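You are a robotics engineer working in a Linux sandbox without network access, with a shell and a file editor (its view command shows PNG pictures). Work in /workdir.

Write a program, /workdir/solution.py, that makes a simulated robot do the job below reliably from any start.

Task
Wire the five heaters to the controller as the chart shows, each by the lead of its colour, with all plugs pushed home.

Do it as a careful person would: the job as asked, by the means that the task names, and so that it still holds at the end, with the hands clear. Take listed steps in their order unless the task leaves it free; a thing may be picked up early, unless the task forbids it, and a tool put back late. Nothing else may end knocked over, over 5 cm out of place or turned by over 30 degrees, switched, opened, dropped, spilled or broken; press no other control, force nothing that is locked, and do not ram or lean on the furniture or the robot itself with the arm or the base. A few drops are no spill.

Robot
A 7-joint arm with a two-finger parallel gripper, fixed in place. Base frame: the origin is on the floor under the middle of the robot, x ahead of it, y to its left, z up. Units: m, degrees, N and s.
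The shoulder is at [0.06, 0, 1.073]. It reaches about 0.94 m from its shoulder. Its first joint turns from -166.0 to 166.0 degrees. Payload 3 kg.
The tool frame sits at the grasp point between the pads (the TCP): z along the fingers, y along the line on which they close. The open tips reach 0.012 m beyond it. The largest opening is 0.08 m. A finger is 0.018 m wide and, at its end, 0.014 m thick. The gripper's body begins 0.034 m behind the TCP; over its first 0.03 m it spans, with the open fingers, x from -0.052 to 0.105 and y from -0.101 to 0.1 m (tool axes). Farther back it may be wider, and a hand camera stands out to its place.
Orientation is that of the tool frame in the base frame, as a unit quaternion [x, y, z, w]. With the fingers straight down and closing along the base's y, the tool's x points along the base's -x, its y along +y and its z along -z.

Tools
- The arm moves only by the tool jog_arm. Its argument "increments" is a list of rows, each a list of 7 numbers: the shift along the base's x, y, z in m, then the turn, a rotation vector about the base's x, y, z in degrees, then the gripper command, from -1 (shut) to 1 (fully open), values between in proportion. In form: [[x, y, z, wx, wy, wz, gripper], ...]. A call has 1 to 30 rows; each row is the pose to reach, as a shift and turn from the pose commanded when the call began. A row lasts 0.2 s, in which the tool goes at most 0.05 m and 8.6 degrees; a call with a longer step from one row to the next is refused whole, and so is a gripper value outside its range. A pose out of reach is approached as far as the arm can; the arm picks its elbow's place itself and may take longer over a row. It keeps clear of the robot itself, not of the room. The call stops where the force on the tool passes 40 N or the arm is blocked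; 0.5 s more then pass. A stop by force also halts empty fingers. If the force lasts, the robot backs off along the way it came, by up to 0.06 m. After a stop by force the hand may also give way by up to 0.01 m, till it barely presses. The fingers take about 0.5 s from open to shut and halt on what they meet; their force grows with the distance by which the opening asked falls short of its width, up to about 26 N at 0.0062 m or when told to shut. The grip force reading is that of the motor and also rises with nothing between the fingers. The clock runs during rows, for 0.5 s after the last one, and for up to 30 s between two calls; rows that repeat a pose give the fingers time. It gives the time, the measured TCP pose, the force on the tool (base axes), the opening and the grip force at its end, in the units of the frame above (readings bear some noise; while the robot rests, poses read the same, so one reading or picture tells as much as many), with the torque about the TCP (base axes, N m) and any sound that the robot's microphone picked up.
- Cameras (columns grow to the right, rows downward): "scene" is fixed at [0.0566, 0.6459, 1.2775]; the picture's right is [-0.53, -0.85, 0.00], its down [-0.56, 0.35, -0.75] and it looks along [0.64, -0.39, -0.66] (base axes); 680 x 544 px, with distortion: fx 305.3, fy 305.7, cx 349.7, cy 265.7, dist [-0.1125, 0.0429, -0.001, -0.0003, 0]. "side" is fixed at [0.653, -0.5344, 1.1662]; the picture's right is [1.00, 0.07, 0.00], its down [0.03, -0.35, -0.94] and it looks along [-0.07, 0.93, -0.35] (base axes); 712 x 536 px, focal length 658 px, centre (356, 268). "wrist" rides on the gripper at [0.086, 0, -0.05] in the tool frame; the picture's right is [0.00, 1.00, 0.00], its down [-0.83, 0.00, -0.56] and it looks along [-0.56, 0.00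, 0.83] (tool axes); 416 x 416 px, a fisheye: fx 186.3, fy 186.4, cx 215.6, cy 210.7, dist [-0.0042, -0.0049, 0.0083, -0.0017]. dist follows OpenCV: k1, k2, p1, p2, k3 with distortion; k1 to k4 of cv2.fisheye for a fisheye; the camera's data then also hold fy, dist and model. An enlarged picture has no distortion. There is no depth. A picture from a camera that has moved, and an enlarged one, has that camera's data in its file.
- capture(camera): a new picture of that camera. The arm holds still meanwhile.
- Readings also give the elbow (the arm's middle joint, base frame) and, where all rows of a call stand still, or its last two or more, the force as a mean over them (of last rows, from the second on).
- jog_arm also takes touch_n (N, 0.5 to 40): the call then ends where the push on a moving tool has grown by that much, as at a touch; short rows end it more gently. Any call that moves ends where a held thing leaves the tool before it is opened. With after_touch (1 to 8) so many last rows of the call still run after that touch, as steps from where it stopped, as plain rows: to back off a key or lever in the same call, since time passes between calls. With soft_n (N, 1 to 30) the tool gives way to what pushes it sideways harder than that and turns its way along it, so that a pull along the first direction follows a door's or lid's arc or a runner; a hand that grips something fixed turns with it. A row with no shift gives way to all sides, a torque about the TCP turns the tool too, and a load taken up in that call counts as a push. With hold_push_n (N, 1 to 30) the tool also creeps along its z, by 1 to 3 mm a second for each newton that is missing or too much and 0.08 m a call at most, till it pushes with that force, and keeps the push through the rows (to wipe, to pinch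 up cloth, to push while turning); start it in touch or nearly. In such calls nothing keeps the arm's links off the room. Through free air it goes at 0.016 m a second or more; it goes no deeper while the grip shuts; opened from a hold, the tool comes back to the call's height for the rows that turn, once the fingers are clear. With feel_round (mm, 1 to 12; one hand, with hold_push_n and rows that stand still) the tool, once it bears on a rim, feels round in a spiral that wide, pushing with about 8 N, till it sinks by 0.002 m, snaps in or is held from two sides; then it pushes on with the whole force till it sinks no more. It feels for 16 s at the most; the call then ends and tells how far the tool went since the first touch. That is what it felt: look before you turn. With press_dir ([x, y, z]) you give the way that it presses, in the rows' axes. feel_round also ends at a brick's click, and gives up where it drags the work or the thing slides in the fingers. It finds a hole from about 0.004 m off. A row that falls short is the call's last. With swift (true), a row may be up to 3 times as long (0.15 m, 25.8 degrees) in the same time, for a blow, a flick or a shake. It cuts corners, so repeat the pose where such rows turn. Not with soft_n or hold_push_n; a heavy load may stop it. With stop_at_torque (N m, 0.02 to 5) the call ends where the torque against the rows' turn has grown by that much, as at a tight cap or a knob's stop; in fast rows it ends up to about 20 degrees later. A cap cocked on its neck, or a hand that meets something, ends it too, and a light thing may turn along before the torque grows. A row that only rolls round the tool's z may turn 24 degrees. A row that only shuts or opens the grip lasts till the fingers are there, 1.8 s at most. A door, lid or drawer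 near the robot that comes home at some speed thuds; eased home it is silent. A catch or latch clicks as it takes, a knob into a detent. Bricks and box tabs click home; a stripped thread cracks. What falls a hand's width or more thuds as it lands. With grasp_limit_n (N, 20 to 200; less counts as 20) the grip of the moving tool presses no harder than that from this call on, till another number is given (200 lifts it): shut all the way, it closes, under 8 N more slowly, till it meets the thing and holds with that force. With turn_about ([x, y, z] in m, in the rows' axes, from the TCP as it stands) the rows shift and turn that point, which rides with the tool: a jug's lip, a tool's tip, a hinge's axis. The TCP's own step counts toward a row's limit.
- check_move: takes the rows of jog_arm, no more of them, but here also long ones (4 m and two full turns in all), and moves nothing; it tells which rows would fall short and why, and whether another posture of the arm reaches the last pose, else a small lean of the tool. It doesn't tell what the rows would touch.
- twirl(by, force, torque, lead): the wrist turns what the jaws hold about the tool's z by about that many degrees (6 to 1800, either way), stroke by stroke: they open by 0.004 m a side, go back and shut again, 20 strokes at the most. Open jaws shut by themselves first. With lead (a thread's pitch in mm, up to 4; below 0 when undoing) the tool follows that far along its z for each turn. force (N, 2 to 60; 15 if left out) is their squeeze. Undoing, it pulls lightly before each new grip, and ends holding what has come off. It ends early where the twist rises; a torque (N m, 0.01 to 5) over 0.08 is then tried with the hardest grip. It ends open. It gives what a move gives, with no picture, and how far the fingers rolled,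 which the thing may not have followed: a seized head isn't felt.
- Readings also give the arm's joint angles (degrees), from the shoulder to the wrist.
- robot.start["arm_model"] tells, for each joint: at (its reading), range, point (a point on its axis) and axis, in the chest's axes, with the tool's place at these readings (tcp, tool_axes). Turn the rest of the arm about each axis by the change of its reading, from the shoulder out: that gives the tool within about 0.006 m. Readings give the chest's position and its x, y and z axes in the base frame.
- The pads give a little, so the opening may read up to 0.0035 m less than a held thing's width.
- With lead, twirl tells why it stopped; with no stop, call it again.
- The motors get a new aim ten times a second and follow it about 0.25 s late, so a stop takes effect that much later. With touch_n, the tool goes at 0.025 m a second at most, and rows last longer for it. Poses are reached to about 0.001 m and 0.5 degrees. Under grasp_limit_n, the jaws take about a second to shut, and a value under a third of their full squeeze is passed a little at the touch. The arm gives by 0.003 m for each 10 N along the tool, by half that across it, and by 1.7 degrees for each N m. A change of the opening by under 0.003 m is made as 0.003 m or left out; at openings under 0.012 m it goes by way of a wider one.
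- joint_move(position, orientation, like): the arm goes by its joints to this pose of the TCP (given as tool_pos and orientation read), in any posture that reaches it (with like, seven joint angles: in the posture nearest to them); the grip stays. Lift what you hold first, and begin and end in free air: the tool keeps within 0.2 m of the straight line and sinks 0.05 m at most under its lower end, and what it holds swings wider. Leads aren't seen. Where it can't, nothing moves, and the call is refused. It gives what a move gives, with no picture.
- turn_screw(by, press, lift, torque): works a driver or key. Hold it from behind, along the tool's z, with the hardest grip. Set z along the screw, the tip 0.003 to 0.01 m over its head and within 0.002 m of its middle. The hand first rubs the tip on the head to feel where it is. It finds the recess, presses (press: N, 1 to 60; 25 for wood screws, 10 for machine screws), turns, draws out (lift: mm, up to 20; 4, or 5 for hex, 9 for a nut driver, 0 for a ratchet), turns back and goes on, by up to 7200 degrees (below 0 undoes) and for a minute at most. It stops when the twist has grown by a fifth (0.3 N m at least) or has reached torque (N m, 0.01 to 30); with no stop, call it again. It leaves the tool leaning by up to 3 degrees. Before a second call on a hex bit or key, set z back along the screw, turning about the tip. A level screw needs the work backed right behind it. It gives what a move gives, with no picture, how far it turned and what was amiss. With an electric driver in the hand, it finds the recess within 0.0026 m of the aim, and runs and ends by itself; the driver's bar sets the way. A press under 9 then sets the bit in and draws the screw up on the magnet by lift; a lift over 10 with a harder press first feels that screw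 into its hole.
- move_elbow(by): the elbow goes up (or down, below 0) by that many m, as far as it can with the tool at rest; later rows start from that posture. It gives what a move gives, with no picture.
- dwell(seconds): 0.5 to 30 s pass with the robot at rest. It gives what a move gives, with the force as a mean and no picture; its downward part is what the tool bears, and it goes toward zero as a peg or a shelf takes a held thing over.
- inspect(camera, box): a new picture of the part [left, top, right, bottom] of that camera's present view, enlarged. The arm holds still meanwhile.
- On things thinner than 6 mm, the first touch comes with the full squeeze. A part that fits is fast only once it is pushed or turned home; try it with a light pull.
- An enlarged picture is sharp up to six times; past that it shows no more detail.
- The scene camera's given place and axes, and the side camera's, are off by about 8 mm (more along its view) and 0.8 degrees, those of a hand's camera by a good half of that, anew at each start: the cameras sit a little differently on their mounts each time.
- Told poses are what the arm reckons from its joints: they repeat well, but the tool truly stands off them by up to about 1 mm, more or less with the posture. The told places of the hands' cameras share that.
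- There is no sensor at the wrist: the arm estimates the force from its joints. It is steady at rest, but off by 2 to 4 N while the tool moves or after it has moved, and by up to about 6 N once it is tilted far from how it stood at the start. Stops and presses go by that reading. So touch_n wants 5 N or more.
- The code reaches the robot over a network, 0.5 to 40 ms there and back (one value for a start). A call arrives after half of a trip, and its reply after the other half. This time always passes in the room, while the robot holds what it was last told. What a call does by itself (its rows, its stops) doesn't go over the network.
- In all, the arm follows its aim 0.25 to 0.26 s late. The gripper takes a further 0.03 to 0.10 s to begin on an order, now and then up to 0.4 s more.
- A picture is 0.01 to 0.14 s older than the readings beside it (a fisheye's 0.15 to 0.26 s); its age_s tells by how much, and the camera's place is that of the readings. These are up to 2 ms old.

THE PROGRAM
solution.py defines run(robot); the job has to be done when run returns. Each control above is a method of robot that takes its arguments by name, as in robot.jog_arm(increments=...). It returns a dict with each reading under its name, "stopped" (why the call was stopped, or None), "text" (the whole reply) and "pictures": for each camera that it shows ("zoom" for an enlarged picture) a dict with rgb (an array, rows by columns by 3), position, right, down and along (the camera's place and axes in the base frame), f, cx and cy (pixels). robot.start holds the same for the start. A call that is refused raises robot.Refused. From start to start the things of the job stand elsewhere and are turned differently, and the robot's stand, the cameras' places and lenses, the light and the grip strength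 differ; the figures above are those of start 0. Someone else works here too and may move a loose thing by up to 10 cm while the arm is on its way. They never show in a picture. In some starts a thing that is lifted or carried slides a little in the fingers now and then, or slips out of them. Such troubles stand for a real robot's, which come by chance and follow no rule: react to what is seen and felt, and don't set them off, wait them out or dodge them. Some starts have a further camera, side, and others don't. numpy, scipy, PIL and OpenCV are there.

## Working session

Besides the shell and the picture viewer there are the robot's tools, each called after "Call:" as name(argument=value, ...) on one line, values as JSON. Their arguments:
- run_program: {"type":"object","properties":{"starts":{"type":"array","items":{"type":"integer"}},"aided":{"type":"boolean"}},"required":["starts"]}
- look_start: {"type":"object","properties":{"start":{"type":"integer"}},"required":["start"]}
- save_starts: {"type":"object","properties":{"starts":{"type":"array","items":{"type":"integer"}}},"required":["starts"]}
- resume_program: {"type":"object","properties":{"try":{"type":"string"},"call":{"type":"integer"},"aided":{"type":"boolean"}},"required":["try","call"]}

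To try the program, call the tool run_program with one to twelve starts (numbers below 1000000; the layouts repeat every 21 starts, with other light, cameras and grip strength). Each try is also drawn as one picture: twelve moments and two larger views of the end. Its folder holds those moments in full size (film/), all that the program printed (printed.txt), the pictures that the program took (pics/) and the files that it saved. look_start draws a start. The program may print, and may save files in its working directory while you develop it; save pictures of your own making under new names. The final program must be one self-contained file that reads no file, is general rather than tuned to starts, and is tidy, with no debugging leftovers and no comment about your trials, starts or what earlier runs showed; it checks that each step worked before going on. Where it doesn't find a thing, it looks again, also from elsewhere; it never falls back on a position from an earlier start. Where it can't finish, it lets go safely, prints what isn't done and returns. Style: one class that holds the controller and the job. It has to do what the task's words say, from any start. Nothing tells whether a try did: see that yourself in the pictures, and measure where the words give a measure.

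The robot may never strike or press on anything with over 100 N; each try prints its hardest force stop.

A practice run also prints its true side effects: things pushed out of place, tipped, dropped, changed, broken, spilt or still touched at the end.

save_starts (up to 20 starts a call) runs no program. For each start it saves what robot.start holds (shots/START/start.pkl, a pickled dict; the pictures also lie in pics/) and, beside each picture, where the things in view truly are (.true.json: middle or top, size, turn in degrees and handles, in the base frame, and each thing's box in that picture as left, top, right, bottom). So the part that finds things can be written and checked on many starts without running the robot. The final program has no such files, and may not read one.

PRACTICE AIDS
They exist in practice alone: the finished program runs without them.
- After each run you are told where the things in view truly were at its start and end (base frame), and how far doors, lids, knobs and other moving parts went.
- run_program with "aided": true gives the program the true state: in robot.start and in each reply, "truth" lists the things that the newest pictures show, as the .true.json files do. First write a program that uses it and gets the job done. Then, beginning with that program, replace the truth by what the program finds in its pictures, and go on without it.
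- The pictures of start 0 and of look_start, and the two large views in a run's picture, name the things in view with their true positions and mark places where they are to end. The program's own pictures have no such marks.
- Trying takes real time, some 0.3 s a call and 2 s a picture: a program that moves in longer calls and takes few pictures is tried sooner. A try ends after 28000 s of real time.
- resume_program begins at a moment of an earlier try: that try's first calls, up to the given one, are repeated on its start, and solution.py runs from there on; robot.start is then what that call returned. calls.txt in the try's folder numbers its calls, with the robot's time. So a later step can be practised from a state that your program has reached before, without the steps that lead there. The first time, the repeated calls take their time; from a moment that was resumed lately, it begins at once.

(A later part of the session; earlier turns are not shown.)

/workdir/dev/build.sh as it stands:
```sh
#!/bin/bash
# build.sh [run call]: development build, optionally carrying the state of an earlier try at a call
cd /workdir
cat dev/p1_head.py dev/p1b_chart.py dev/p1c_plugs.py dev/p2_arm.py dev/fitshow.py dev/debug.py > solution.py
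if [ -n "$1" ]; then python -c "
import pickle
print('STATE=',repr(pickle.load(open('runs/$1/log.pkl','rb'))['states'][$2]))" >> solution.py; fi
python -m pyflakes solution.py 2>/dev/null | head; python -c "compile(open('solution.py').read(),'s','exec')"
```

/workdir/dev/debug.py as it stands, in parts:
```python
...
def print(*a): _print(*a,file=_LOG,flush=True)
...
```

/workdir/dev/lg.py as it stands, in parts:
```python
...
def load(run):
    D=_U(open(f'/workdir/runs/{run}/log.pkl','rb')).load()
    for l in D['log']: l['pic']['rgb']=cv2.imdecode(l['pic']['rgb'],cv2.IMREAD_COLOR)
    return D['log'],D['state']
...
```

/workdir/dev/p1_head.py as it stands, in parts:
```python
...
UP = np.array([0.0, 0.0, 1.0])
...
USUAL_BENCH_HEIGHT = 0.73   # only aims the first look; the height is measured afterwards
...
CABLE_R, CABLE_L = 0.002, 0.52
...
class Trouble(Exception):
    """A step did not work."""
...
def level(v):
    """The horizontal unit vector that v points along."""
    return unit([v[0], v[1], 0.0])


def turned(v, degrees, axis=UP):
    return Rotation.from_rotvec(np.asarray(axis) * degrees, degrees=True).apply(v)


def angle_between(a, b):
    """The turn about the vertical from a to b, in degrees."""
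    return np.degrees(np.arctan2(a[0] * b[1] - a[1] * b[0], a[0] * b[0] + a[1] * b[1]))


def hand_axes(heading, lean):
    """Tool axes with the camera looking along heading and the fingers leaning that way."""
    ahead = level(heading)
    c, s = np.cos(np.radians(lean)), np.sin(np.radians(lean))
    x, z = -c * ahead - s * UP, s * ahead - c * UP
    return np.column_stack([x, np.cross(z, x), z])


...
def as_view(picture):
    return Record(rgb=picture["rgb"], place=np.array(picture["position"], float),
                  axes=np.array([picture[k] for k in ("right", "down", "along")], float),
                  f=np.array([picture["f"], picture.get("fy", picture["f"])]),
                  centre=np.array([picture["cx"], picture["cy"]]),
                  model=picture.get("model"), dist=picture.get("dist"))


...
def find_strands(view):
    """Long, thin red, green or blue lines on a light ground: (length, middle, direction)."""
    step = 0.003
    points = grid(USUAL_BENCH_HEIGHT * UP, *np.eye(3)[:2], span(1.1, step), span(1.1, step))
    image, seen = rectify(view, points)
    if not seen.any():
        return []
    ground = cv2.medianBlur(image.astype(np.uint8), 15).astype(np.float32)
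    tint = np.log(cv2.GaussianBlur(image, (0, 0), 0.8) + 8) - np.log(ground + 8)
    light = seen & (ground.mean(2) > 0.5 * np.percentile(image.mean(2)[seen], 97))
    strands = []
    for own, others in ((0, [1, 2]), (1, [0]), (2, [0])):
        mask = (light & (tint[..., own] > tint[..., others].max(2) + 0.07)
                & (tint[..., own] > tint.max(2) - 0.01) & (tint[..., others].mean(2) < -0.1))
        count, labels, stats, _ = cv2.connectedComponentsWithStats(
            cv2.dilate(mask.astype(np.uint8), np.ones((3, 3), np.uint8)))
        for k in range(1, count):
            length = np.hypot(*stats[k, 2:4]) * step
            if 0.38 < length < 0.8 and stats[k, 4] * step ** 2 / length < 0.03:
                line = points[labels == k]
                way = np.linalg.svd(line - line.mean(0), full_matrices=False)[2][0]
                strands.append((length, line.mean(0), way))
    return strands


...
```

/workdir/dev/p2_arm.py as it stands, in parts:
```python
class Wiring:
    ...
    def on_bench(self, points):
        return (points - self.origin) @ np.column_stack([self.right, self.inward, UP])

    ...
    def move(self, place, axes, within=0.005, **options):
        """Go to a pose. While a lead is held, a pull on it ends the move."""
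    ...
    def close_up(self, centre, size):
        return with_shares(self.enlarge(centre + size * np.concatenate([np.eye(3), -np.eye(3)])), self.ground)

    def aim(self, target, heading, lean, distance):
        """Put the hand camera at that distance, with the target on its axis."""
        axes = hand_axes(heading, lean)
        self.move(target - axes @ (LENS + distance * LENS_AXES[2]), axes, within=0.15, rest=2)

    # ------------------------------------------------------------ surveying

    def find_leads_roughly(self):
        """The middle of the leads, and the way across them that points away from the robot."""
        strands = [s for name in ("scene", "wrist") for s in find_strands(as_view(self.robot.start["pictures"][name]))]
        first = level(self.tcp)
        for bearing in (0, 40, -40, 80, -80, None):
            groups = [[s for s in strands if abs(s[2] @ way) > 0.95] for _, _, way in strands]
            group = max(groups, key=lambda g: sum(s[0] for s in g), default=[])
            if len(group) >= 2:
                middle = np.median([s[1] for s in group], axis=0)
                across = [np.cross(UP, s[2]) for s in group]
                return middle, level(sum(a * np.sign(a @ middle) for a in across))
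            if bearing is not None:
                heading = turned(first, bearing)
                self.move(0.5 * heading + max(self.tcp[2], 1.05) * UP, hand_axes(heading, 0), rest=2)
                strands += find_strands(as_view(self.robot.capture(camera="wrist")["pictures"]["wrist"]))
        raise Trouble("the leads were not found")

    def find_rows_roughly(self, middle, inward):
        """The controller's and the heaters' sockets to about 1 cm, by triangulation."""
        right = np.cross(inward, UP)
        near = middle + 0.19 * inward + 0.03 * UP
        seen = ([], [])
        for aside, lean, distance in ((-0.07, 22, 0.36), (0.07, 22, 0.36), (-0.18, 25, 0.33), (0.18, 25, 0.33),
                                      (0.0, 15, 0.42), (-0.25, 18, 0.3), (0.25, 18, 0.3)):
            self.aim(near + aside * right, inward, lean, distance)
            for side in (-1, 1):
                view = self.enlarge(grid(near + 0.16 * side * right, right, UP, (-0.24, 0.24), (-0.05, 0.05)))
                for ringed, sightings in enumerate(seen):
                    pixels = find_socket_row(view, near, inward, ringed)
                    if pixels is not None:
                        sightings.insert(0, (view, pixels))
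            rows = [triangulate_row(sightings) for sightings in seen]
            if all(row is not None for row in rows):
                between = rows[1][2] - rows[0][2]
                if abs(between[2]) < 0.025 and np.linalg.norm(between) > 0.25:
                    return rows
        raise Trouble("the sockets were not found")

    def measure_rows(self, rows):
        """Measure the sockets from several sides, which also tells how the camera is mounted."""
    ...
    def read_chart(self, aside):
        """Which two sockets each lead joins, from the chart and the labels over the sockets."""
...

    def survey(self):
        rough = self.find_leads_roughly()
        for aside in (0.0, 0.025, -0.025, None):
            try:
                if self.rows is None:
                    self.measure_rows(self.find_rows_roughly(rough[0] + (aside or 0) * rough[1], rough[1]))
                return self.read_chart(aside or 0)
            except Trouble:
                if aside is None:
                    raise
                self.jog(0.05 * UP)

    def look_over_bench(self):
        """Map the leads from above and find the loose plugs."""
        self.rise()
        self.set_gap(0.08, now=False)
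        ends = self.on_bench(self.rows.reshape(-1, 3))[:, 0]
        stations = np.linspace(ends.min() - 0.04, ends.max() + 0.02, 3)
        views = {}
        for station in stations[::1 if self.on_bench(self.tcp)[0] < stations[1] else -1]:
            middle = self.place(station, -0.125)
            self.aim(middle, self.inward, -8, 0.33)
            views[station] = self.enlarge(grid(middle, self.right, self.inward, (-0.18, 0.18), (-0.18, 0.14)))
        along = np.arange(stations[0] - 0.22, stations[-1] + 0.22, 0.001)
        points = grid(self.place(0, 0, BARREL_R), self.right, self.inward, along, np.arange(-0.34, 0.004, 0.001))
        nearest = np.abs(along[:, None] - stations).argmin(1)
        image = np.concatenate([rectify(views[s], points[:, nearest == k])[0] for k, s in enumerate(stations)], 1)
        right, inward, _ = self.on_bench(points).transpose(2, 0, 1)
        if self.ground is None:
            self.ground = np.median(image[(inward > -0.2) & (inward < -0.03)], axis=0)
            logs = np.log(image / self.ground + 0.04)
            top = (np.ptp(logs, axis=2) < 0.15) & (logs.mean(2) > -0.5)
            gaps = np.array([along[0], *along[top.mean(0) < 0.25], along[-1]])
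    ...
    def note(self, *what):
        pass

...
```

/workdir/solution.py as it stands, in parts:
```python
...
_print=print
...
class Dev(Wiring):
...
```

```bash
cd /workdir && cat runs/024_start2/log.txt | cut -c1-400; ls runs/024_start2 runs/024_start2/pics; sed -n '/=== look from call 2[3-9][0-9]/,/=== look from call 30/p' runs/024_start4/log.txt | cut -c1-260 | head -90
```

```text
   #1 t3.7 d[-1.1, -6.3, 0.0] w[0, 0, 80]  p[86.4, 491.9, 1051.4] F[0, 2, 0] g0.0799 q[75, -8, 12, 131, 2, 57, 5] 
   #3 t7.7 d[-337.1, -59.3, 0.0] w[0, 0, 40]  p[-195.0, 442.5, 1050.8] F[2, 0, 1] g0.0799 q[149, -6, -29, 128, -4, 57, 9] 
runs/024_start2:
calls.txt
film
film.png
log.pkl
log.txt
pics
printed.txt
solution.py

runs/024_start2/pics:
000_scene.json
000_scene.png
000_side.json
000_side.png
000_wrist.json
000_wrist.png
002_wrist.json
002_wrist.png
=== look from call 240 seated 7
   #241 t430.0 d[-89.4, -144.8, 146.0] w[-20, 20, 1]  p[-140.2, -192.3, 234.6] F[0, -1, 0] g0.0796 q[132, 0, -66, 134, 4, 54, 19] 
   #243 t432.8 d[303.6, -0.4, -0.1] w[0, 0, 0]  p[163.3, -193.0, 234.7] F[1, -1, 0] g0.0796 q[112, -18, -82, 136, -24, 57, 2] 
   #245 t435.6 d[303.8, 0.3, -0.2] w[0, 0, 0]  p[467.1, -192.5, 234.0] F[0, 0, 0] g0.0796 q[131, -38, -119, 103, -40, 70, -19] 
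plugs red0 [-210, -173, 7] 90 | green1 [387, -39, 7] -100 | black1 [501, -68, 7] -80
choose plug_in red 0 barrel cost 0.12 next [('black', 1), ('red', 0)]
   #248 t441.5 d[-674.2, 19.7, -153.0] w[34, 0, 87]  p[-207.5, -173.1, 81.7] F[2, 1, 0] g0.0283 q[164, -92, -103, 130, -91, 60, -23] 
close 249 red at [-209.2 -172.6    7.5] yaw 89.0 pitch -0.0 sup [0.88 0.94] sleeve True
grip 250 red0 [-209, -173, 7] 89 gap 0.028 cost 0.12 up 8.5
   #251 t443.3 d[1.4, 0.5, -41.7] w[0, 0, -1]  p[-206.3, -172.3, 39.2] F[0, 1, -1] g0.0283 q[164, -96, -107, 128, -97, 59, -23] 
   #252 t446.2 d[0.2, -0.3, -23.2] w[0, 0, 0] {'touch_n': 6} p[-205.6, -172.9, 17.1] F[1, 0, 0] g0.0283 q[164, -99, -109, 127, -100, 59, -23] 
   #253 t447.5 d[0.0, 0.0, 0.0] w[0, 0, 0]  p[-205.5, -172.9, 17.1] F[1, 0, 0] g0.0137 q[164, -99, -109, 127, -100, 59, -23] 
   #254 t450.5 d[0.0, 0.0, 60.9] w[0, 0, 0] {'touch_n': 14} p[-206.5, -172.3, 77.6] F[1, 1, -1] g0.0137 q[164, -92, -104, 130, -92, 59, -22] 
   #255 t456.5 d[132.7, 27.3, 0.4] w[-31, 0, -87] {'touch_n': 14} p[-73.7, -145.3, 77.3] F[-1, -1, 0] g0.0137 q[161, -77, -102, 126, -82, 76, 60] 
held 257 red tool [ 0.6 -0.4 10.2] pitch 66.0 yaw 0.1 sup [0.86] sleeve True
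   #258 t462.7 d[-27.1, 60.4, -39.0] w[20, -21, 0] {'touch_n': 14} p[-100.5, -84.9, 39.1] F[2, 0, -1] g0.0137 q[164, -83, -109, 127, -120, 63, 75] 
socket 259 [ 0.5 -0.  -0.2] lean 24.0
   #260 t464.3 d[0.3, 23.4, 6.0] w[0, 0, 0] {'touch_n': 14} p[-99.9, -61.6, 44.9] F[0, 0, 0] g0.0137 q[164, -89, -106, 123, -121, 66, 71] 
   #261 t465.2 d[-0.3, 6.1, 0.2] w[0, 0, 0] {'touch_n': 14} p[-100.7, -55.1, 45.6] F[0, 0, 0] g0.0137 q[164, -91, -105, 123, -122, 68, 69] 
   #262 t467.4 d[0.4, 15.6, -0.5] w[0, 0, 0] {'touch_n': 6} p[-100.7, -40.4, 44.9] F[0, -1, 0] g0.0137 q[164, -98, -102, 120, -125, 72, 66] 
touch 262 9.2 [-100.7  -40.4   44.9]
   #263 t477.7 d[0.0, 0.0, 0.0] w[0, 0, 0] {'hold_push_n': 8, 'feel_round': 4} p[-100.2, -36.0, 45.1] F[-4, -2, -2] g0.0137 q[164, -98, -102, 120, -125, 72, 64] ['the tool went since the first touch: [0.0021, 0.0016, 0.0]']
felt 263 13.6 [-100.2  -36.    45.1]
   #264 t480.2 d[0.0, -49.0, 0.0] w[0, 0, 0] {'touch_n': 38} p[-99.0, -82.6, 45.0] F[1, 0, 0] g0.0137 q[162, -87, -107, 127, -122, 66, 74] 
   #265 t482.1 d[0.0, 0.0, 33.0] w[0, 0, 0] {'touch_n': 14} p[-98.6, -82.8, 77.3] F[-1, 1, -1] g0.0137 q[161, -84, -104, 129, -118, 67, 73] 
   #266 t485.3 d[24.8, -62.2, 0.7] w[-20, 21, 0] {'touch_n': 14} p[-73.7, -144.7, 77.8] F[0, -1, 0] g0.0135 q[160, -85, -99, 126, -86, 82, 60] 
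held 268 red tool [ 0.5 -0.4 11.5] pitch 66.5 yaw -0.1 sup [0.89] sleeve True
   #269 t490.9 d[-26.8, 59.5, -38.4] w[20, -21, 0] {'touch_n': 14} p[-100.9, -85.2, 39.9] F[0, -1, 1] g0.0135 q[162, -86, -108, 127, -122, 65, 74] 
socket 270 [ 0.3 -0.  -0.1] lean 23.5
   #271 t492.5 d[0.4, 23.1, 6.4] w[0, 0, 0] {'touch_n': 14} p[-100.1, -62.1, 46.1] F[1, -1, 0] g0.0135 q[164, -89, -106, 124, -121, 67, 70] 
   #272 t493.5 d[-0.4, 6.0, 0.2] w[0, 0, 0] {'touch_n': 14} p[-100.6, -55.9, 46.1] F[1, 0, 0] g0.0135 q[164, -92, -105, 122, -122, 69, 68] 
   #273 t495.6 d[0.1, 15.8, 0.2] w[0, 0, 0] {'touch_n': 6} p[-100.6, -40.5, 46.3] F[1, 0, -2] g0.0135 q[164, -98, -102, 120, -124, 73, 65] 
touch 273 9.7 [-100.6  -40.5   46.3]
   #274 t508.2 d[0.0, 0.0, 0.0] w[0, 0, 0] {'hold_push_n': 8, 'feel_round': 4} p[-100.4, -38.4, 46.6] F[-1, -4, -1] g0.0135 q[164, -98, -102, 120, -124, 73, 65] 
felt 274 11.7 [-100.4  -38.4   46.6]
   #275 t510.5 d[0.0, -46.6, 0.0] w[0, 0, 0] {'touch_n': 38} p[-100.7, -82.8, 46.8] F[1, 0, -1] g0.0135 q[162, -86, -107, 127, -121, 66, 73] 
   #276 t512.3 d[0.0, 0.0, 31.2] w[0, 0, 0] {'touch_n': 14} p[-100.2, -83.0, 78.4] F[1, -1, 1] g0.0135 q[161, -84, -103, 129, -117, 68, 72] 
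   #277 t515.5 d[26.4, -62.0, -0.4] w[-20, 20, 0] {'touch_n': 14} p[-74.5, -144.5, 78.0] F[0, -1, 0] g0.0135 q[160, -85, -99, 126, -86, 82, 60] 
held 279 red tool [ 1.  -0.7 12. ] pitch 65.8 yaw -0.0 sup [0.89] sleeve True
   #280 t521.1 d[-26.5, 59.5, -37.9] w[20, -21, 0] {'touch_n': 14} p[-101.0, -85.4, 39.6] F[1, 0, 1] g0.0135 q[162, -86, -108, 127, -122, 65, 74] 
socket 281 [0.3 0.  0. ] lean 24.2
   #282 t522.8 d[0.2, 23.4, 7.4] w[0, 0, 0] {'touch_n': 14} p[-100.4, -61.7, 47.4] F[0, 0, 1] g0.0135 q[164, -89, -106, 124, -122, 66, 71] 
   #283 t523.7 d[-0.3, 5.7, -0.4] w[0, 0, 0] {'touch_n': 14} p[-100.2, -55.8, 46.0] F[1, 0, -1] g0.0135 q[164, -91, -105, 123, -122, 68, 69] 
   #284 t525.8 d[-0.5, 15.9, 1.0] w[0, 0, 0] {'touch_n': 6} p[-101.0, -40.6, 47.4] F[2, -2, 0] g0.0135 q[164, -98, -102, 120, -125, 73, 66] 
touch 284 9.4 [-101.   -40.6   47.4]
   #285 t535.1 d[0.0, 0.0, 0.0] w[0, 0, 0] {'hold_push_n': 8, 'feel_round': 4} p[-99.2, -30.7, 46.9] F[0, -2, 0] g0.0135 q[163, -99, -102, 118, -123, 69, 62] ['the tool went since the first touch: [0.0069, 0.0044, -0.0005]', 'stopped in row 3: it sank and bear
felt 285 19.2 [-99.2 -30.7  46.9]
   #286 t536.6 d[0.0, 25.7, 0.0] w[0, 0, 0] {'touch_n': 26, 'soft_n': 3} p[-99.5, -29.7, 46.8] F[3, -16, 0] g0.0135 q[163, -99, -102, 118, -122, 69, 62] 
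push 286 -29.7 0
   #287 t538.2 d[0.0, 0.0, 0.0] w[0, 0, 0]  p[-99.4, -29.7, 46.8] F[0, 0, -1] g0.0225 q[163, -99, -102, 118, -122, 69, 62] 
   #288 t539.1 d[0.0, -0.3, 0.0] w[0, 0, 0] {'touch_n': 8} p[-98.2, -24.9, 46.9] F[0, 0, 0] g0.0225 q[164, -99, -102, 117, -122, 69, 62] 
   #289 t540.4 d[0.0, 0.0, 0.0] w[0, 0, 0]  p[-99.2, -25.1, 47.3] F[-2, -1, -1] g0.0135 q[164, -99, -102, 117, -123, 69, 62] 
   #290 t541.4 d[0.0, 20.1, 0.0] w[0, 0, 0] {'touch_n': 30, 'soft_n': 3} p[-99.1, -25.2, 47.3] F[-3, -3, -1] g0.0135 q[164, -99, -102, 117, -123, 69, 62] 
push 290 -25.2 0
   #291 t543.1 d[0.0, 0.0, 0.0] w[0, 0, 0]  p[-99.3, -25.2, 47.3] F[1, 0, -1] g0.0225 q[164, -99, -102, 117, -123, 69, 62] 
   #292 t544.1 d[-0.0, -4.8, 0.0] w[0, 0, 0] {'touch_n': 8} p[-98.4, -26.9, 47.2] F[0, 1, 0] g0.0225 q[164, -98, -102, 118, -122, 68, 63] 
   #293 t545.4 d[0.0, 0.0, 0.0] w[0, 0, 0]  p[-99.1, -27.5, 47.4] F[-1, 3, -1] g0.0133 q[164, -98, -102, 118, -122, 68, 63] 
   #294 t546.7 d[0.0, 22.5, 0.0] w[0, 0, 0] {'touch_n': 34, 'soft_n': 3} p[-99.1, -27.3, 47.4] F[-1, -9, 0] g0.0133 q[164, -98, -102, 118, -122, 68, 62] 
push 294 -27.3 0
   #295 t549.6 d[-0.0, -57.7, 0.0] w[0, 0, 0] {'touch_n': 38} p[-97.8, -80.6, 47.2] F[0, 0, 0] g0.0133 q[161, -86, -108, 127, -120, 61, 72] 
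Trying again: the red plug did not go home.
   #296 t551.4 d[0.0, 0.0, 30.8] w[0, 0, 0] {'touch_n': 14} p[-98.0, -80.8, 77.5] F[2, 1, -1] g0.0133 q[160, -84, -104, 128, -116, 62, 71] 
   #297 t557.5 d[-107.6, -92.2, 0.0] w[-1, -4, 88] {'touch_n': 14} p[-205.2, -173.0, 78.1] F[3, 1, -1] g0.0133 q[164, -91, -104, 131, -92, 58, -22] 
   #298 t561.6 d[0.0, 0.0, -61.0] w[0, 0, 0] {'touch_n': 6} p[-205.8, -173.3, 19.6] F[2, 1, 0] g0.0133 q[164, -99, -109, 127, -100, 59, -23] ["stopped in row 16: the force on the tool changed by as much as was asked; the commanded pose now lies on the row's li
   #299 t562.9 d[0.0, 0.0, 0.0] w[0, 0, 0]  p[-205.8, -173.3, 19.6] F[2, 2, 0] g0.0283 q[164, -98, -109, 127, -100, 59, -23] 
   #300 t569.1 d[0.0, 0.0, 140.4] w[0, 0, 0] {'touch_n': 9} p[-205.8, -173.0, 159.9] F[0, 0, -1] g0.0283 q[162, -82, -96, 133, -80, 59, -22] 
=== look from call 300 seated 7
```

```bash
cd /workdir && for r in 024_start1 024_start3 024_start4 024_start6 024_start7; do echo $r; grep -A1 '=== look' runs/$r/log.txt | grep -o 'p\[[^]]*\].*q\[[^]]*\]' | sed -E 's/ F.*q/ q/' | head -16 | awk '{printf "%s; ", $0}' | sed -E 's/p\[([-0-9]+)[^]]*\] /\1:/g; s/, /,/g'; echo; done; python - <<'E'
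import pickle,glob
for s in range(0,21):
    try: d=pickle.load(open(f'/workdir/shots/{s}/start.pkl','rb'))
    except Exception as e: continue
    print(s,d['tool_pos'],d['joint angles'],d['orientation'])
d=pickle.load(open(f'/workdir/shots/0/start.pkl','rb')); print(d['arm_model'])
E
```

```text
024_start1
467:q[19,22,-19,105,2,59,-45]; 467:q[3,21,-1,105,-6,60,-39]; -139:q[67,0,-1,134,4,53,19]; 466:q[14,22,-13,105,-1,60,-43]; -139:q[47,0,19,134,4,53,18]; -139:q[84,0,-18,134,4,53,19]; 467:q[41,28,-44,105,15,61,-54]; 467:q[3,21,-1,105,-6,60,-39]; -139:q[74,0,-8,134,4,53,19]; 466:q[22,23,-22,105,3,60,-45]; -139:q[58,0,8,134,4,53,19]; -139:q[94,0,-28,134,4,53,19]; -139:q[80,0,-15,134,4,53,18]; -139:q[136,0,-70,134,4,53,19]; 
024_start3
466:q[26,37,-23,83,9,69,-43]; 466:q[19,36,-14,83,4,69,-40]; -139:q[70,15,-8,114,5,59,14]; 466:q[22,36,-18,83,6,68,-41]; -139:q[61,15,2,114,2,59,16]; -139:q[82,16,-21,114,9,60,12]; -139:q[80,15,-19,114,8,59,12]; -139:q[99,19,-39,113,16,61,7]; 467:q[38,43,-42,82,23,72,-50]; 466:q[26,37,-24,82,10,70,-43]; -140:q[67,15,-5,114,5,59,15]; -139:q[84,16,-23,114,10,60,11]; -139:q[101,19,-41,114,17,61,6]; 467:q[40,44,-44,82,25,72,-51]; 467:q[31,39,-31,82,14,70,-46]; 
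024_start4
467:q[22,22,-22,105,3,59,-45]; 466:q[2,21,0,105,-6,60,-40]; -140:q[63,0,3,134,4,53,19]; 467:q[10,21,-9,105,-3,60,-42]; -140:q[59,0,7,134,4,54,18]; -140:q[102,0,-36,134,3,53,19]; 467:q[45,30,-49,104,18,62,-55]; -140:q[100,0,-34,134,3,53,19]; -140:q[132,0,-66,134,4,54,19]; -140:q[161,-59,-85,130,-55,78,61]; 466:q[121,-66,-93,100,-68,91,-6]; -139:q[161,-62,-84,129,-58,81,63]; -140:q[161,-59,-85,130,-55,78,62]; 467:q[121,-63,-96,100,-65,88,-7]; -140:q[161,-64,-84,129,-59,82,63]; -140:q[161,-60,-85,129,-56,79,62]; 
024_start6
465:q[26,40,-39,85,19,68,-60]; 466:q[22,38,-34,85,15,68,-58]; -140:q[97,-6,-42,139,-3,53,12]; 466:q[30,43,-45,84,24,70,-63]; -139:q[91,-5,-37,139,-2,53,11]; -139:q[111,-8,-57,139,-6,54,15]; 467:q[32,44,-48,84,26,70,-64]; -139:q[152,26,-100,138,31,59,-14]; -139:q[127,-14,-72,139,-14,54,21]; -139:q[144,-57,-82,135,-54,77,50]; -139:q[145,-61,-82,134,-57,81,52]; 466:q[130,-62,-106,81,-62,88,-21]; 467:q[131,-58,-110,81,-58,86,-22]; 467:q[131,-58,-110,81,-58,85,-22]; 466:q[131,-58,-110,81,-58,85,-22]; 466:q[132,-56,-114,82,-54,83,-23]; 
024_start7
468:q[28,30,-28,95,9,64,-46]; 467:q[15,28,-12,95,0,64,-41]; -139:q[76,7,-12,125,5,56,16]; 466:q[28,30,-27,95,9,64,-46]; -139:q[67,7,-3,125,4,56,16]; -140:q[89,8,-25,125,7,56,14]; -140:q[113,11,-50,124,13,57,10]; 467:q[46,39,-51,94,26,68,-56]; 467:q[28,30,-28,95,9,64,-46]; 467:q[-1,28,7,95,-9,64,-35]; -140:q[28,9,37,125,-3,56,22]; -140:q[56,7,9,125,2,56,18]; -140:q[86,8,-22,124,7,56,15]; 466:q[38,34,-39,95,16,65,-51]; 
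0 [0.3931, 0.1911, 1.0888] [27.1, -29.8, 2.5, 145.5, 1.4, 64.4, 28.7] [0.0, 1.0, 0.0, -0.001]
1 [0.4676, 0.1295, 1.0234] [16.6, -17.3, 1.0, 144.8, 0.4, 52.5, 17.3] [0.0, 1.0, 0.0, 0.0]
2 [0.0871, 0.4988, 1.0514] [71.9, -7.2, 14.7, 129.7, 2.1, 57.1, 85.3] [0.0, 1.0, 0.001, 0.0]
3 [0.444, 0.2216, 1.0779] [29.2, -18.3, 0.8, 137.2, 0.3, 61.0, 29.8] [0.0, 1.0, 0.0, 0.0]
4 [0.4699, -0.1217, 1.0016] [5.8, -16.5, -22.3, 146.4, -8.2, 49.2, -10.3] [0.0, 1.0, 0.0, 0.0]
5 [0.4492, 0.0414, 1.0592] [5.5, -26.8, 0.5, 147.6, 0.4, 59.2, 5.7] [0.0, 1.0, 0.001, 0.0]
6 [0.3378, 0.3483, 1.0699] [54.9, -17.4, -3.3, 137.7, -1.0, 59.7, 52.2] [0.0, 1.0, 0.001, -0.001]
7 [0.3894, 0.0447, 1.0424] [16.3, -38.1, -8.4, 158.2, -5.9, 59.8, 12.7] [0.0, 1.0, 0.0, 0.0]
8 [0.2085, 0.4597, 1.0603] [71.8, -10.3, 0.3, 132.0, 0.0, 58.2, 72.2] [0.001, 1.0, 0.001, 0.001]
9 [0.2946, 0.4552, 1.0144] [61.7, -2.2, 1.0, 130.1, 0.0, 52.0, 62.7] [0.0, 1.0, 0.001, 0.0]
10 [0.3931, 0.1633, 1.0097] [24.4, -26.7, 1.7, 155.4, 1.0, 51.3, 25.3] [0.0, 1.0, 0.0, 0.0]
11 [0.3666, 0.4234, 1.0258] [53.9, -1.3, 0.2, 127.2, 0.0, 54.1, 54.1] [0.0, 1.0, 0.0, 0.0]
12 [0.1768, 0.4063, 1.109] [73.0, -23.4, 0.9, 137.3, 0.4, 66.2, 73.7] [0.001, 1.0, 0.0, 0.0]
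13 [0.0809, 0.4732, 1.0249] [66.0, -10.1, 21.0, 136.6, 4.5, 52.9, 84.1] [0.0, 1.0, 0.0, 0.0]
14 [0.3627, 0.4267, 1.0886] [54.3, -4.9, 0.3, 121.7, 0.0, 63.2, 54.7] [0.0, 1.0, 0.0, 0.0]
15 [0.5472, -0.0318, 1.0711] [-1.0, -10.0, -2.6, 130.0, -0.5, 60.0, -3.4] [-0.001, 1.0, 0.0, 0.0]
16 [0.2403, 0.4726, 1.0785] [67.7, -7.4, 1.3, 126.0, 0.2, 61.4, 69.1] [0.001, 1.0, 0.0, 0.0]
17 [0.4849, -0.0221, 1.0137] [-1.7, -16.8, -1.3, 146.0, -0.5, 50.8, -2.6] [0.0, 1.0, 0.0, 0.0]
18 [0.446, 0.279, 1.0165] [35.8, -8.3, 0.1, 136.7, 0.0, 51.5, 35.9] [0.0, 1.0, 0.0, 0.0]
19 [0.3898, 0.1285, 1.0587] [25.2, -34.3, -3.7, 153.3, -2.4, 61.0, 23.3] [0.0, 1.0, 0.0, -0.001]
{'at': [27.1, -29.82, 2.5, 145.52, 1.4, 64.35, 28.66], 'range': [[-164.0, 164.0], [-99.0, 99.0], [-164.0, 164.0], [6.0, 174.0], [-164.0, 164.0], [-33.0, 179.0], [-209.0, 119.0]], 'point': [[0.06, 0.0, 0.0], [0.06, 0.0, 0.0], [-0.0799, -0.0716, 0.2742], [-0.0179, -0.0358, 0.3151], [0.3161, 0.1491, 0.2228], [0.3161, 0.1491, 0.2228], [0.3932, 0.1912, 0.1157]], 'axis': [[0.0, 0.0, 1.0], [-0.4555, 0.8902, 0.0], [-0.4427, -0.2265, 0.8676], [-0.4888, 0.8722, -0.0217], [0.7905, 0.4322, -0.4339], [-0.4796, 0.8775, 0.0003], [-0.0012, -0.0003, -1.0]], 'slides': [False, False, False, False, False, False, False], 'tcp': [0.3931, 0.1912, 0.0157], 'tool_axes': [[-1.0, 0.0, 0.0012], [0.0, 1.0, -0.0003], [-0.0012, -0.0003, -1.0]]}
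```

View /workdir/runs/024_start2/pics/000_scene.png

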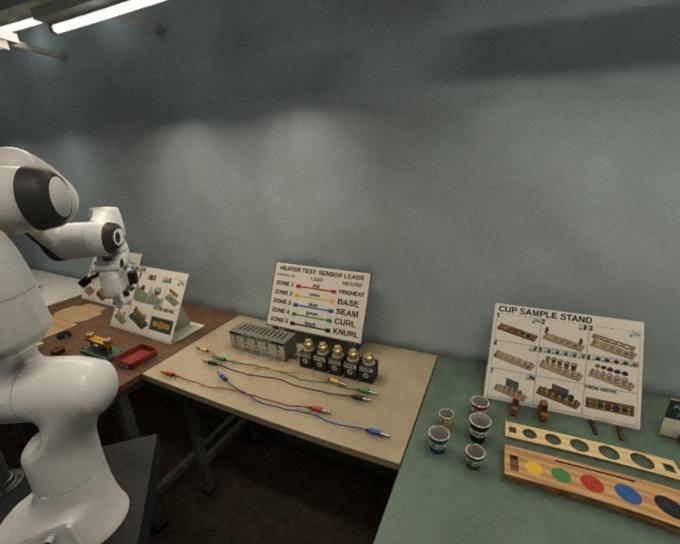

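```bash
cd /workdir && cat > dev/st.py <<'E'
import pickle,sys,numpy as np
exec(open('/workdir/dev/p1_head.py').read())
for s in list(range(0,20))+list(range(21,41)):
    d=pickle.load(open(f'/workdir/shots/{s}/start.pkl','rb'))
    o=[]
    for n,p in d['pictures'].items():
        st=find_strands(as_view(p)); o.append(f"{n}:{len(st)}")
    print(s,*o, np.round(np.degrees(np.arctan2(d['tool_pos'][1],d['tool_pos'][0]))),end=' | ')
    if s%3==2: print()
E
python dev/st.py
```

```text
0 scene:3 wrist:3 side:4 26.0 | 1 scene:3 wrist:3 side:5 15.0 | 2 scene:2 wrist:0 side:2 80.0 | 
3 scene:3 wrist:3 side:3 27.0 | 4 scene:4 wrist:2 side:3 -15.0 | 5 scene:3 wrist:2 side:4 5.0 | 
6 scene:3 wrist:3 side:3 46.0 | 7 scene:3 wrist:3 side:3 7.0 | 8 scene:4 wrist:1 side:2 66.0 | 
9 scene:2 wrist:2 side:2 57.0 | 10 scene:3 wrist:3 side:5 23.0 | 11 scene:4 wrist:3 side:3 49.0 | 
12 scene:3 wrist:2 side:3 66.0 | 13 scene:4 wrist:1 side:3 80.0 | 14 scene:3 wrist:3 side:2 50.0 | 
15 scene:3 wrist:1 side:2 -3.0 | 16 scene:2 wrist:2 side:2 63.0 | 17 scene:3 wrist:2 side:3 -3.0 | 
18 scene:2 wrist:3 side:1 32.0 | 19 scene:2 wrist:3 side:4 18.0 | 21 scene:3 wrist:1 side:3 72.0 | 22 scene:1 wrist:3 side:4 50.0 | 23 scene:1 wrist:2 side:1 -3.0 | 
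24 scene:3 wrist:2 side:4 -11.0 | 25 scene:4 wrist:3 side:3 33.0 | 26 scene:3 wrist:2 side:4 45.0 | 
27 scene:3 wrist:3 side:3 6.0 | 28 scene:3 wrist:3 side:3 -3.0 | 29 scene:3 wrist:1 side:4 51.0 | 
30 scene:2 wrist:2 side:2 53.0 | 31 scene:4 wrist:1 side:3 77.0 | 32 scene:3 wrist:4 side:3 -20.0 | 
33 scene:3 wrist:2 side:5 -2.0 | 34 scene:3 wrist:2 side:4 65.0 | 35 scene:2 wrist:3 side:3 42.0 | 
36 scene:3 wrist:2 side:2 69.0 | 37 scene:1 wrist:1 side:2 6.0 | 38 scene:3 wrist:2 side:4 43.0 | 
39 scene:3 wrist:2 side:3 34.0 | 40 scene:2 wrist:2 side:3 74.0 | 
```

```bash
cd /workdir && cat > dev/st2.py <<'E'
import pickle,sys,json,numpy as np
exec(open('/workdir/dev/p1_head.py').read())
def load(f):
    j=json.load(open(f+'.json')); j['rgb']=cv2.imread(f+'.png')[...,::-1].copy(); return as_view(j)
for n in ('000_scene','000_wrist','000_side','002_wrist'):
    for s in find_strands(load('runs/024_start2/pics/'+n)): print(n,round(s[0],2),s[1].round(2),round(np.degrees(np.arctan2(s[2][1],s[2][0]))%180))
for s in list(range(0,20))+list(range(21,41)):
    d=pickle.load(open(f'/workdir/shots/{s}/start.pkl','rb'))
    bad=[]
    for n,p in d['pictures'].items():
        for l,m,w in find_strands(as_view(p)):
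            a=np.degrees(np.arctan2(w[1],w[0]))%180
            if abs(a-135)>16 or np.linalg.norm(m[:2]-[.52,.28])>0.27: bad.append((n,round(l,2),m[:2].round(2).tolist(),round(a)))
    if bad: print(s,bad)
E
python dev/st2.py
```

```text
000_scene 0.4 [0.89 0.04 0.73] 45
000_scene 0.66 [0.55 0.23 0.73] 133
000_side 0.38 [0.91 0.06 0.73] 45
000_side 0.66 [0.53 0.22 0.73] 133
0 [('side', np.float64(0.41), [0.42, 0.56], 140)]
1 [('side', np.float64(0.42), [0.87, -0.03], 45)]
2 [('scene', np.float64(0.4), [0.89, 0.04], 45), ('side', np.float64(0.38), [0.91, 0.06], 45)]
3 [('side', np.float64(0.41), [0.93, 0.02], 45)]
4 [('scene', np.float64(0.51), [0.92, -0.02], 45), ('wrist', np.float64(0.47), [0.9, -0.02], 45)]
8 [('scene', np.float64(0.43), [0.93, -0.07], 45)]
9 [('scene', np.float64(0.46), [0.94, 0.01], 44)]
10 [('side', np.float64(0.44), [0.94, 0.05], 45)]
11 [('scene', np.float64(0.49), [0.93, -0.05], 45)]
13 [('scene', np.float64(0.48), [0.93, 0.1], 45)]
18 [('wrist', np.float64(0.53), [0.64, 0.03], 137), ('side', np.float64(0.51), [0.64, 0.03], 137)]
19 [('scene', np.float64(0.51), [0.91, -0.01], 45)]
23 [('wrist', np.float64(0.48), [0.89, 0.05], 45)]
25 [('scene', np.float64(0.43), [0.87, -0.02], 45)]
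26 [('scene', np.float64(0.43), [0.89, -0.02], 45)]
29 [('scene', np.float64(0.48), [0.93, -0.05], 45), ('side', np.float64(0.45), [0.94, -0.07], 45)]
31 [('scene', np.float64(0.39), [0.95, 0.02], 46)]
32 [('wrist', np.float64(0.41), [0.9, -0.08], 44)]
33 [('side', np.float64(0.4), [0.01, 0.9], 135)]
34 [('scene', np.float64(0.49), [0.93, 0.09], 45), ('side', np.float64(0.47), [0.93, 0.08], 44)]
36 [('scene', np.float64(0.49), [0.92, 0.09], 45)]
37 [('scene', np.float64(0.49), [0.93, 0.1], 45)]
38 [('side', np.float64(0.42), [-0.01, 0.96], 134)]
39 [('scene', np.float64(0.51), [0.64, 0.04], 136), ('wrist', np.float64(0.52), [0.64, 0.02], 136)]
```

```bash
cd /workdir && python - <<'E'
import re
p='dev/p1_head.py'; s=open(p).read()
s=s.replace('''    """Long, thin red, green or blue lines on a light ground: (length, middle, direction)."""''','''    """Long, thin red, green or blue lines on a light ground."""''')
s=s.replace('''                strands.append((length, line.mean(0), way))
    return strands
''','''                strands.append(Record(colour=own, length=length, middle=line.mean(0), way=way))
    return strands


def find_bundle(strands):
    """The middle of strands of several colours that lie side by side, and the way across them
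    that points away from the robot; None if there are none."""
    bundles = [[s for s in strands if abs(s.way @ first.way) > 0.93 and np.linalg.norm(s.middle - first.middle) < 0.28]
               for first in strands]
    bundles = [bundle for bundle in bundles if len({s.colour for s in bundle}) > 1]
    if not bundles:
        return None
    bundle = max(bundles, key=lambda bundle: sum(s.length for s in bundle))
    middle = np.median([s.middle for s in bundle], axis=0)
    across = [np.cross(UP, s.way) for s in bundle]
    return middle, level(sum(a * np.sign(a @ middle) for a in across))
''')
open(p,'w').write(s)
p='dev/p2_arm.py'; s=open(p).read()
a=s.index('    def find_leads_roughly(self):'); b=s.index('    def find_rows_roughly(')
s=s[:a]+'''    def find_leads_roughly(self):
        """Yields where the leads seem to lie: by the first pictures, then by a look round with the hand."""
        strands = [s for picture in self.robot.start["pictures"].values() for s in find_strands(as_view(picture))]
        bearing = angle_between([1, 0, 0], self.tcp)
        looks = [b for b in range(-105, 106, 35)]
        while True:
            bundle = find_bundle(strands)
            if bundle is not None:
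                yield bundle
                strands = []
            if not looks:
                return
            hint = np.median([angle_between([1, 0, 0], s.middle) for s in strands] or [bearing])
            looks.sort(key=lambda look: abs(look - hint))
            self.face(looks.pop(0))
            strands += find_strands(as_view(self.robot.capture(camera="wrist")["pictures"]["wrist"]))

'''+s[b:]
s=s.replace('''    # ------------------------------------------------------------ surveying
''','''    def face(self, bearing):
        """Swing the hand round the robot, high over the benches, and look outwards and down."""
        present = angle_between([1, 0, 0], self.tcp)
        for heading in np.linspace(present, bearing, 2 + int(abs(bearing - present) / 30)):
            ahead = turned([1, 0, 0], heading)
            self.move(0.48 * ahead + (USUAL_BENCH_HEIGHT + 0.34) * UP, hand_axes(ahead, 0), within=0.2, rest=2)

    def unwind(self):
        """Bring the elbow back upright where the arm has wound itself up. The hand has to be in free air."""
        joints = list(self.reading["joint angles"])
        if abs(joints[2]) > 12:
            joints[0], joints[2], joints[4] = float(angle_between([1, 0, 0], self.tcp)), 0, 0
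            with suppress(self.robot.Refused):
                self.reading = self.robot.joint_move(position=self.reading["tool_pos"],
                                                     orientation=self.reading["orientation"], like=joints)
                self.note("unwind", self.reading["joint angles"], self.on_bench(self.tcp), self.reading["clock"])

    # ------------------------------------------------------------ surveying
''')
a=s.index('    def survey(self):'); b=s.index('    def look_over_bench(')
s=s[:a]+'''    def survey(self):
        for middle, inward in self.find_leads_roughly():
            with suppress(Trouble):
                self.measure_rows(self.find_rows_roughly(middle, inward))
                break
        else:
            raise Trouble("the sockets were not found")
        for aside in (0.0, 0.025, -0.025, 0.05, -0.05):
            with suppress(Trouble):
                return self.read_chart(aside)
        raise Trouble("the chart could not be read")

'''+s[b:]
s=s.replace('''(-0.18, 0.18), (-0.18, 0.14)))
''','''(-0.18, 0.18), (-0.18, 0.14)))
        self.unwind()
''')
s=s.replace("looks = [b for b in range(-105, 106, 35)]","looks = list(range(-105, 106, 35))")
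open(p,'w').write(s)
E
cat > dev/st.py <<'E'
import pickle,sys,numpy as np
exec(open('/workdir/dev/p1_head.py').read())
for s in list(range(0,20))+list(range(21,41)):
    d=pickle.load(open(f'/workdir/shots/{s}/start.pkl','rb'))
    o=[]
    for names in (('scene','wrist'),('scene','wrist','side')):
        b=find_bundle([x for n in names for x in find_strands(as_view(d['pictures'][n]))])
        o.append('None' if b is None else f"{b[0][:2].round(2)} {np.degrees(np.arctan2(b[1][1],b[1][0])):.0f}")
    print(s,*o,end=' | ')
    if s%3==2: print()
E
python dev/st.py; grep -n "Refused" dev/debug.py; dev/build.sh
```

```text
0 [0.56 0.35] 45 [0.55 0.36] 46 | 1 [0.48 0.25] 45 [0.48 0.26] 45 | 2 None None | 
3 [0.51 0.34] 46 [0.5  0.33] 46 | 4 [0.5  0.21] 47 [0.5  0.29] 48 | 5 [0.49 0.26] 47 [0.49 0.27] 47 | 
6 [0.55 0.16] 46 [0.57 0.17] 46 | 7 [0.48 0.31] 46 [0.48 0.31] 46 | 8 [0.46 0.26] 43 [0.46 0.26] 42 | 
9 [0.44 0.28] 48 [0.44 0.3 ] 48 | 10 [0.53 0.31] 45 [0.53 0.31] 45 | 11 [0.55 0.22] 44 [0.55 0.22] 44 | 
12 [0.51 0.28] 47 [0.47 0.3 ] 46 | 13 [0.46 0.36] 46 [0.48 0.4 ] 45 | 14 [0.56 0.15] 45 [0.56 0.15] 45 | 
15 [0.54 0.33] 41 [0.52 0.34] 41 | 16 [0.49 0.35] 39 [0.48 0.36] 39 | 17 [0.53 0.22] 44 [0.52 0.24] 45 | 
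18 [0.61 0.18] 45 [0.63 0.11] 46 | 19 [0.51 0.27] 47 [0.52 0.29] 47 | 21 [0.51 0.3 ] 46 [0.54 0.31] 45 | 22 [0.48 0.23] 44 [0.48 0.25] 45 | 23 None None | 
24 [0.55 0.27] 46 [0.55 0.34] 46 | 25 [0.48 0.31] 48 [0.48 0.32] 48 | 26 [0.42 0.27] 48 [0.42 0.29] 48 | 
27 [0.57 0.16] 46 [0.57 0.17] 47 | 28 [0.54 0.3 ] 47 [0.54 0.3 ] 47 | 29 [0.44 0.26] 40 [0.45 0.26] 43 | 
30 [0.42 0.35] 50 [0.43 0.35] 50 | 31 [0.51 0.32] 45 [0.51 0.33] 44 | 32 [0.54 0.21] 44 [0.55 0.21] 45 | 
33 [0.5  0.27] 47 [0.49 0.29] 46 | 34 [0.42 0.38] 45 [0.43 0.37] 44 | 35 [0.55 0.16] 46 [0.55 0.17] 45 | 
36 [0.44 0.39] 40 [0.44 0.39] 40 | 37 None [0.51 0.35] 41 | 38 [0.5  0.27] 44 [0.49 0.27] 44 | 
39 [0.64 0.15] 46 [0.63 0.14] 46 | 40 [0.53 0.27] 48 [0.52 0.33] 47 | 9:        s.r=robot; s.start=robot.start; s.Refused=robot.Refused; s.n=0; s.log=[]; s.last=robot.start; s.tag=''; s.truth=None; s.verbose=True
```

```bash
cd /workdir && python - <<'E'
p='dev/p1_head.py'; s=open(p).read()
a=s.index('        count, labels, stats, _ = cv2.connectedComponentsWithStats(\n            cv2.dilate(mask'); b=s.index('    return strands\n')
s=s[:a]+'''        _, labels, boxes, _ = cv2.connectedComponentsWithStats(cv2.dilate(mask.astype(np.uint8), np.ones((6, 6))))
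        for k, length in enumerate(np.hypot(boxes[:, 2], boxes[:, 3]) * step):
            if 0.38 < length < 0.8 and boxes[k, 4] * step ** 2 / length < 0.04:
                line = points[labels == k]
                way = np.linalg.svd(line - line.mean(0), full_matrices=False)[2][0]
                strands.append(Record(colour=own, length=length, middle=line.mean(0), way=way))
'''+s[b:]
open(p,'w').write(s)
E
python dev/st.py; python - <<'E'
import pickle,numpy as np
exec(open('/workdir/dev/p1_head.py').read())
for s in (2,23):
    d=pickle.load(open(f'/workdir/shots/{s}/start.pkl','rb'))
    for n,p in d['pictures'].items(): print(s,n,[(x.colour,round(x.length,2),x.middle[:2].round(2).tolist()) for x in find_strands(as_view(p))])
E
```

```text
0 [0.56 0.33] 45 [0.55 0.35] 46 | 1 [0.47 0.26] 45 [0.47 0.27] 45 | 2 None None | 
3 [0.51 0.34] 46 [0.5  0.34] 46 | 4 [0.5  0.21] 47 [0.5  0.22] 48 | 5 [0.5  0.26] 47 [0.5  0.27] 47 | 
6 [0.55 0.16] 46 [0.58 0.16] 46 | 7 [0.48 0.31] 46 [0.48 0.32] 46 | 8 [0.46 0.26] 43 [0.45 0.26] 43 | 
9 [0.44 0.28] 48 [0.44 0.3 ] 47 | 10 [0.53 0.31] 45 [0.53 0.33] 45 | 11 [0.55 0.23] 44 [0.55 0.23] 44 | 
12 [0.51 0.29] 47 [0.48 0.3 ] 46 | 13 [0.46 0.36] 46 [0.48 0.4 ] 45 | 14 [0.56 0.16] 45 [0.57 0.17] 45 | 
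15 [0.54 0.3 ] 42 [0.51 0.31] 41 | 16 [0.44 0.41] 39 [0.44 0.41] 37 | 17 [0.53 0.22] 44 [0.53 0.27] 44 | 
18 [0.6  0.15] 44 [0.6  0.15] 45 | 19 [0.51 0.27] 47 [0.51 0.27] 46 | 21 [0.51 0.33] 46 [0.55 0.35] 45 | 22 [0.46 0.24] 44 [0.46 0.29] 45 | 23 None None | 
24 [0.55 0.27] 46 [0.55 0.34] 46 | 25 [0.48 0.32] 48 [0.48 0.32] 48 | 26 [0.43 0.27] 48 [0.43 0.29] 48 | 
27 [0.57 0.16] 46 [0.57 0.16] 47 | 28 [0.54 0.29] 47 [0.54 0.29] 47 | 29 [0.53 0.26] 40 [0.56 0.26] 41 | 
30 [0.43 0.35] 50 [0.43 0.33] 49 | 31 [0.51 0.36] 45 [0.51 0.34] 45 | 32 [0.54 0.19] 44 [0.55 0.2 ] 45 | 
33 [0.5  0.28] 47 [0.49 0.29] 46 | 34 [0.43 0.38] 45 [0.44 0.36] 44 | 35 [0.57 0.17] 45 [0.56 0.17] 45 | 
36 [0.45 0.39] 40 [0.45 0.34] 40 | 37 [0.51 0.33] 40 [0.47 0.4 ] 39 | 38 [0.5  0.27] 44 [0.49 0.28] 43 | 
39 [0.59 0.16] 44 [0.59 0.15] 44 | 40 None [0.55 0.18] 46 | 2 scene [(0, np.float64(0.42), [0.89, 0.05]), (2, np.float64(0.67), [0.55, 0.23])]
2 wrist []
2 side [(0, np.float64(0.39), [0.92, 0.07]), (0, np.float64(0.38), [0.27, 0.45]), (2, np.float64(0.68), [0.54, 0.22])]
23 scene [(2, np.float64(0.67), [0.52, 0.2])]
23 wrist [(0, np.float64(0.49), [0.9, 0.05]), (2, np.float64(0.58), [0.56, 0.18])]
23 side [(2, np.float64(0.71), [0.51, 0.23])]
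```

```bash
cd /workdir && python - <<'E'
p='dev/p1_head.py'; s=open(p).read()
s=s.replace('''    bundles = [bundle for bundle in bundles if len({s.colour for s in bundle}) > 1]
''','''    bundles = [b for b in bundles if len({s.colour for s in b}) > 1 or max(s.length for s in b) > CABLE_L + 0.09]
''')
s=s.replace('''    """The middle of strands of several colours that lie side by side, and the way across them
    that points away from the robot; None if there are none."""''','''    """The middle of strands that pass for leads lying side by side, and the way across them
    that points away from the robot; None if there are none."""''')
open(p,'w').write(s)
E
python dev/st.py | head -20; cat > dev/exp_5.py <<'E'

def _run(self):
    if FORCE: self.robot.start=dict(self.robot.start,pictures={})
    self.survey(); _print('origin',self.origin,self.right,{k:round(self.on_bench(v)[0],3) for k,v in self.sockets.items()})
    self.look_over_bench(); self.look_over_bench()
FORCE=True
Dev.run=_run
E
dev/build.sh; cat dev/exp_5.py >> solution.py
```

```text
0 [0.56 0.33] 45 [0.55 0.35] 46 | 1 [0.47 0.26] 45 [0.47 0.27] 45 | 2 [0.55 0.23] 43 [0.55 0.23] 43 | 
3 [0.51 0.34] 46 [0.5  0.34] 46 | 4 [0.5  0.21] 47 [0.5  0.22] 48 | 5 [0.5  0.26] 47 [0.5  0.27] 47 | 
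6 [0.55 0.16] 46 [0.58 0.16] 46 | 7 [0.48 0.31] 46 [0.48 0.32] 46 | 8 [0.46 0.26] 43 [0.45 0.26] 43 | 
9 [0.44 0.28] 48 [0.44 0.3 ] 47 | 10 [0.53 0.31] 45 [0.53 0.33] 45 | 11 [0.55 0.23] 44 [0.55 0.23] 44 | 
12 [0.51 0.29] 47 [0.48 0.3 ] 46 | 13 [0.46 0.36] 46 [0.48 0.4 ] 45 | 14 [0.56 0.16] 45 [0.57 0.17] 45 | 
15 [0.54 0.3 ] 42 [0.51 0.31] 41 | 16 [0.44 0.41] 39 [0.44 0.41] 37 | 17 [0.53 0.22] 44 [0.53 0.27] 44 | 
18 [0.6  0.15] 44 [0.6  0.15] 45 | 19 [0.51 0.27] 47 [0.51 0.27] 46 | 21 [0.51 0.33] 46 [0.55 0.35] 45 | 22 [0.46 0.24] 44 [0.46 0.29] 45 | 23 [0.54 0.19] 44 [0.52 0.2 ] 44 | 
24 [0.55 0.27] 46 [0.55 0.34] 46 | 25 [0.48 0.32] 48 [0.48 0.32] 48 | 26 [0.43 0.27] 48 [0.43 0.29] 48 | 
27 [0.57 0.16] 46 [0.57 0.16] 47 | 28 [0.54 0.29] 47 [0.54 0.29] 47 | 29 [0.53 0.26] 40 [0.56 0.26] 41 | 
30 [0.43 0.35] 50 [0.43 0.33] 49 | 31 [0.51 0.36] 45 [0.51 0.34] 45 | 32 [0.54 0.19] 44 [0.55 0.2 ] 45 | 
33 [0.5  0.28] 47 [0.49 0.29] 46 | 34 [0.43 0.38] 45 [0.44 0.36] 44 | 35 [0.57 0.17] 45 [0.56 0.17] 45 | 
36 [0.45 0.39] 40 [0.45 0.34] 40 | 37 [0.51 0.33] 40 [0.47 0.4 ] 39 | 38 [0.5  0.27] 44 [0.49 0.28] 43 | 
39 [0.59 0.16] 44 [0.59 0.15] 44 | 40 [0.57 0.16] 43 [0.55 0.18] 46 | 
```

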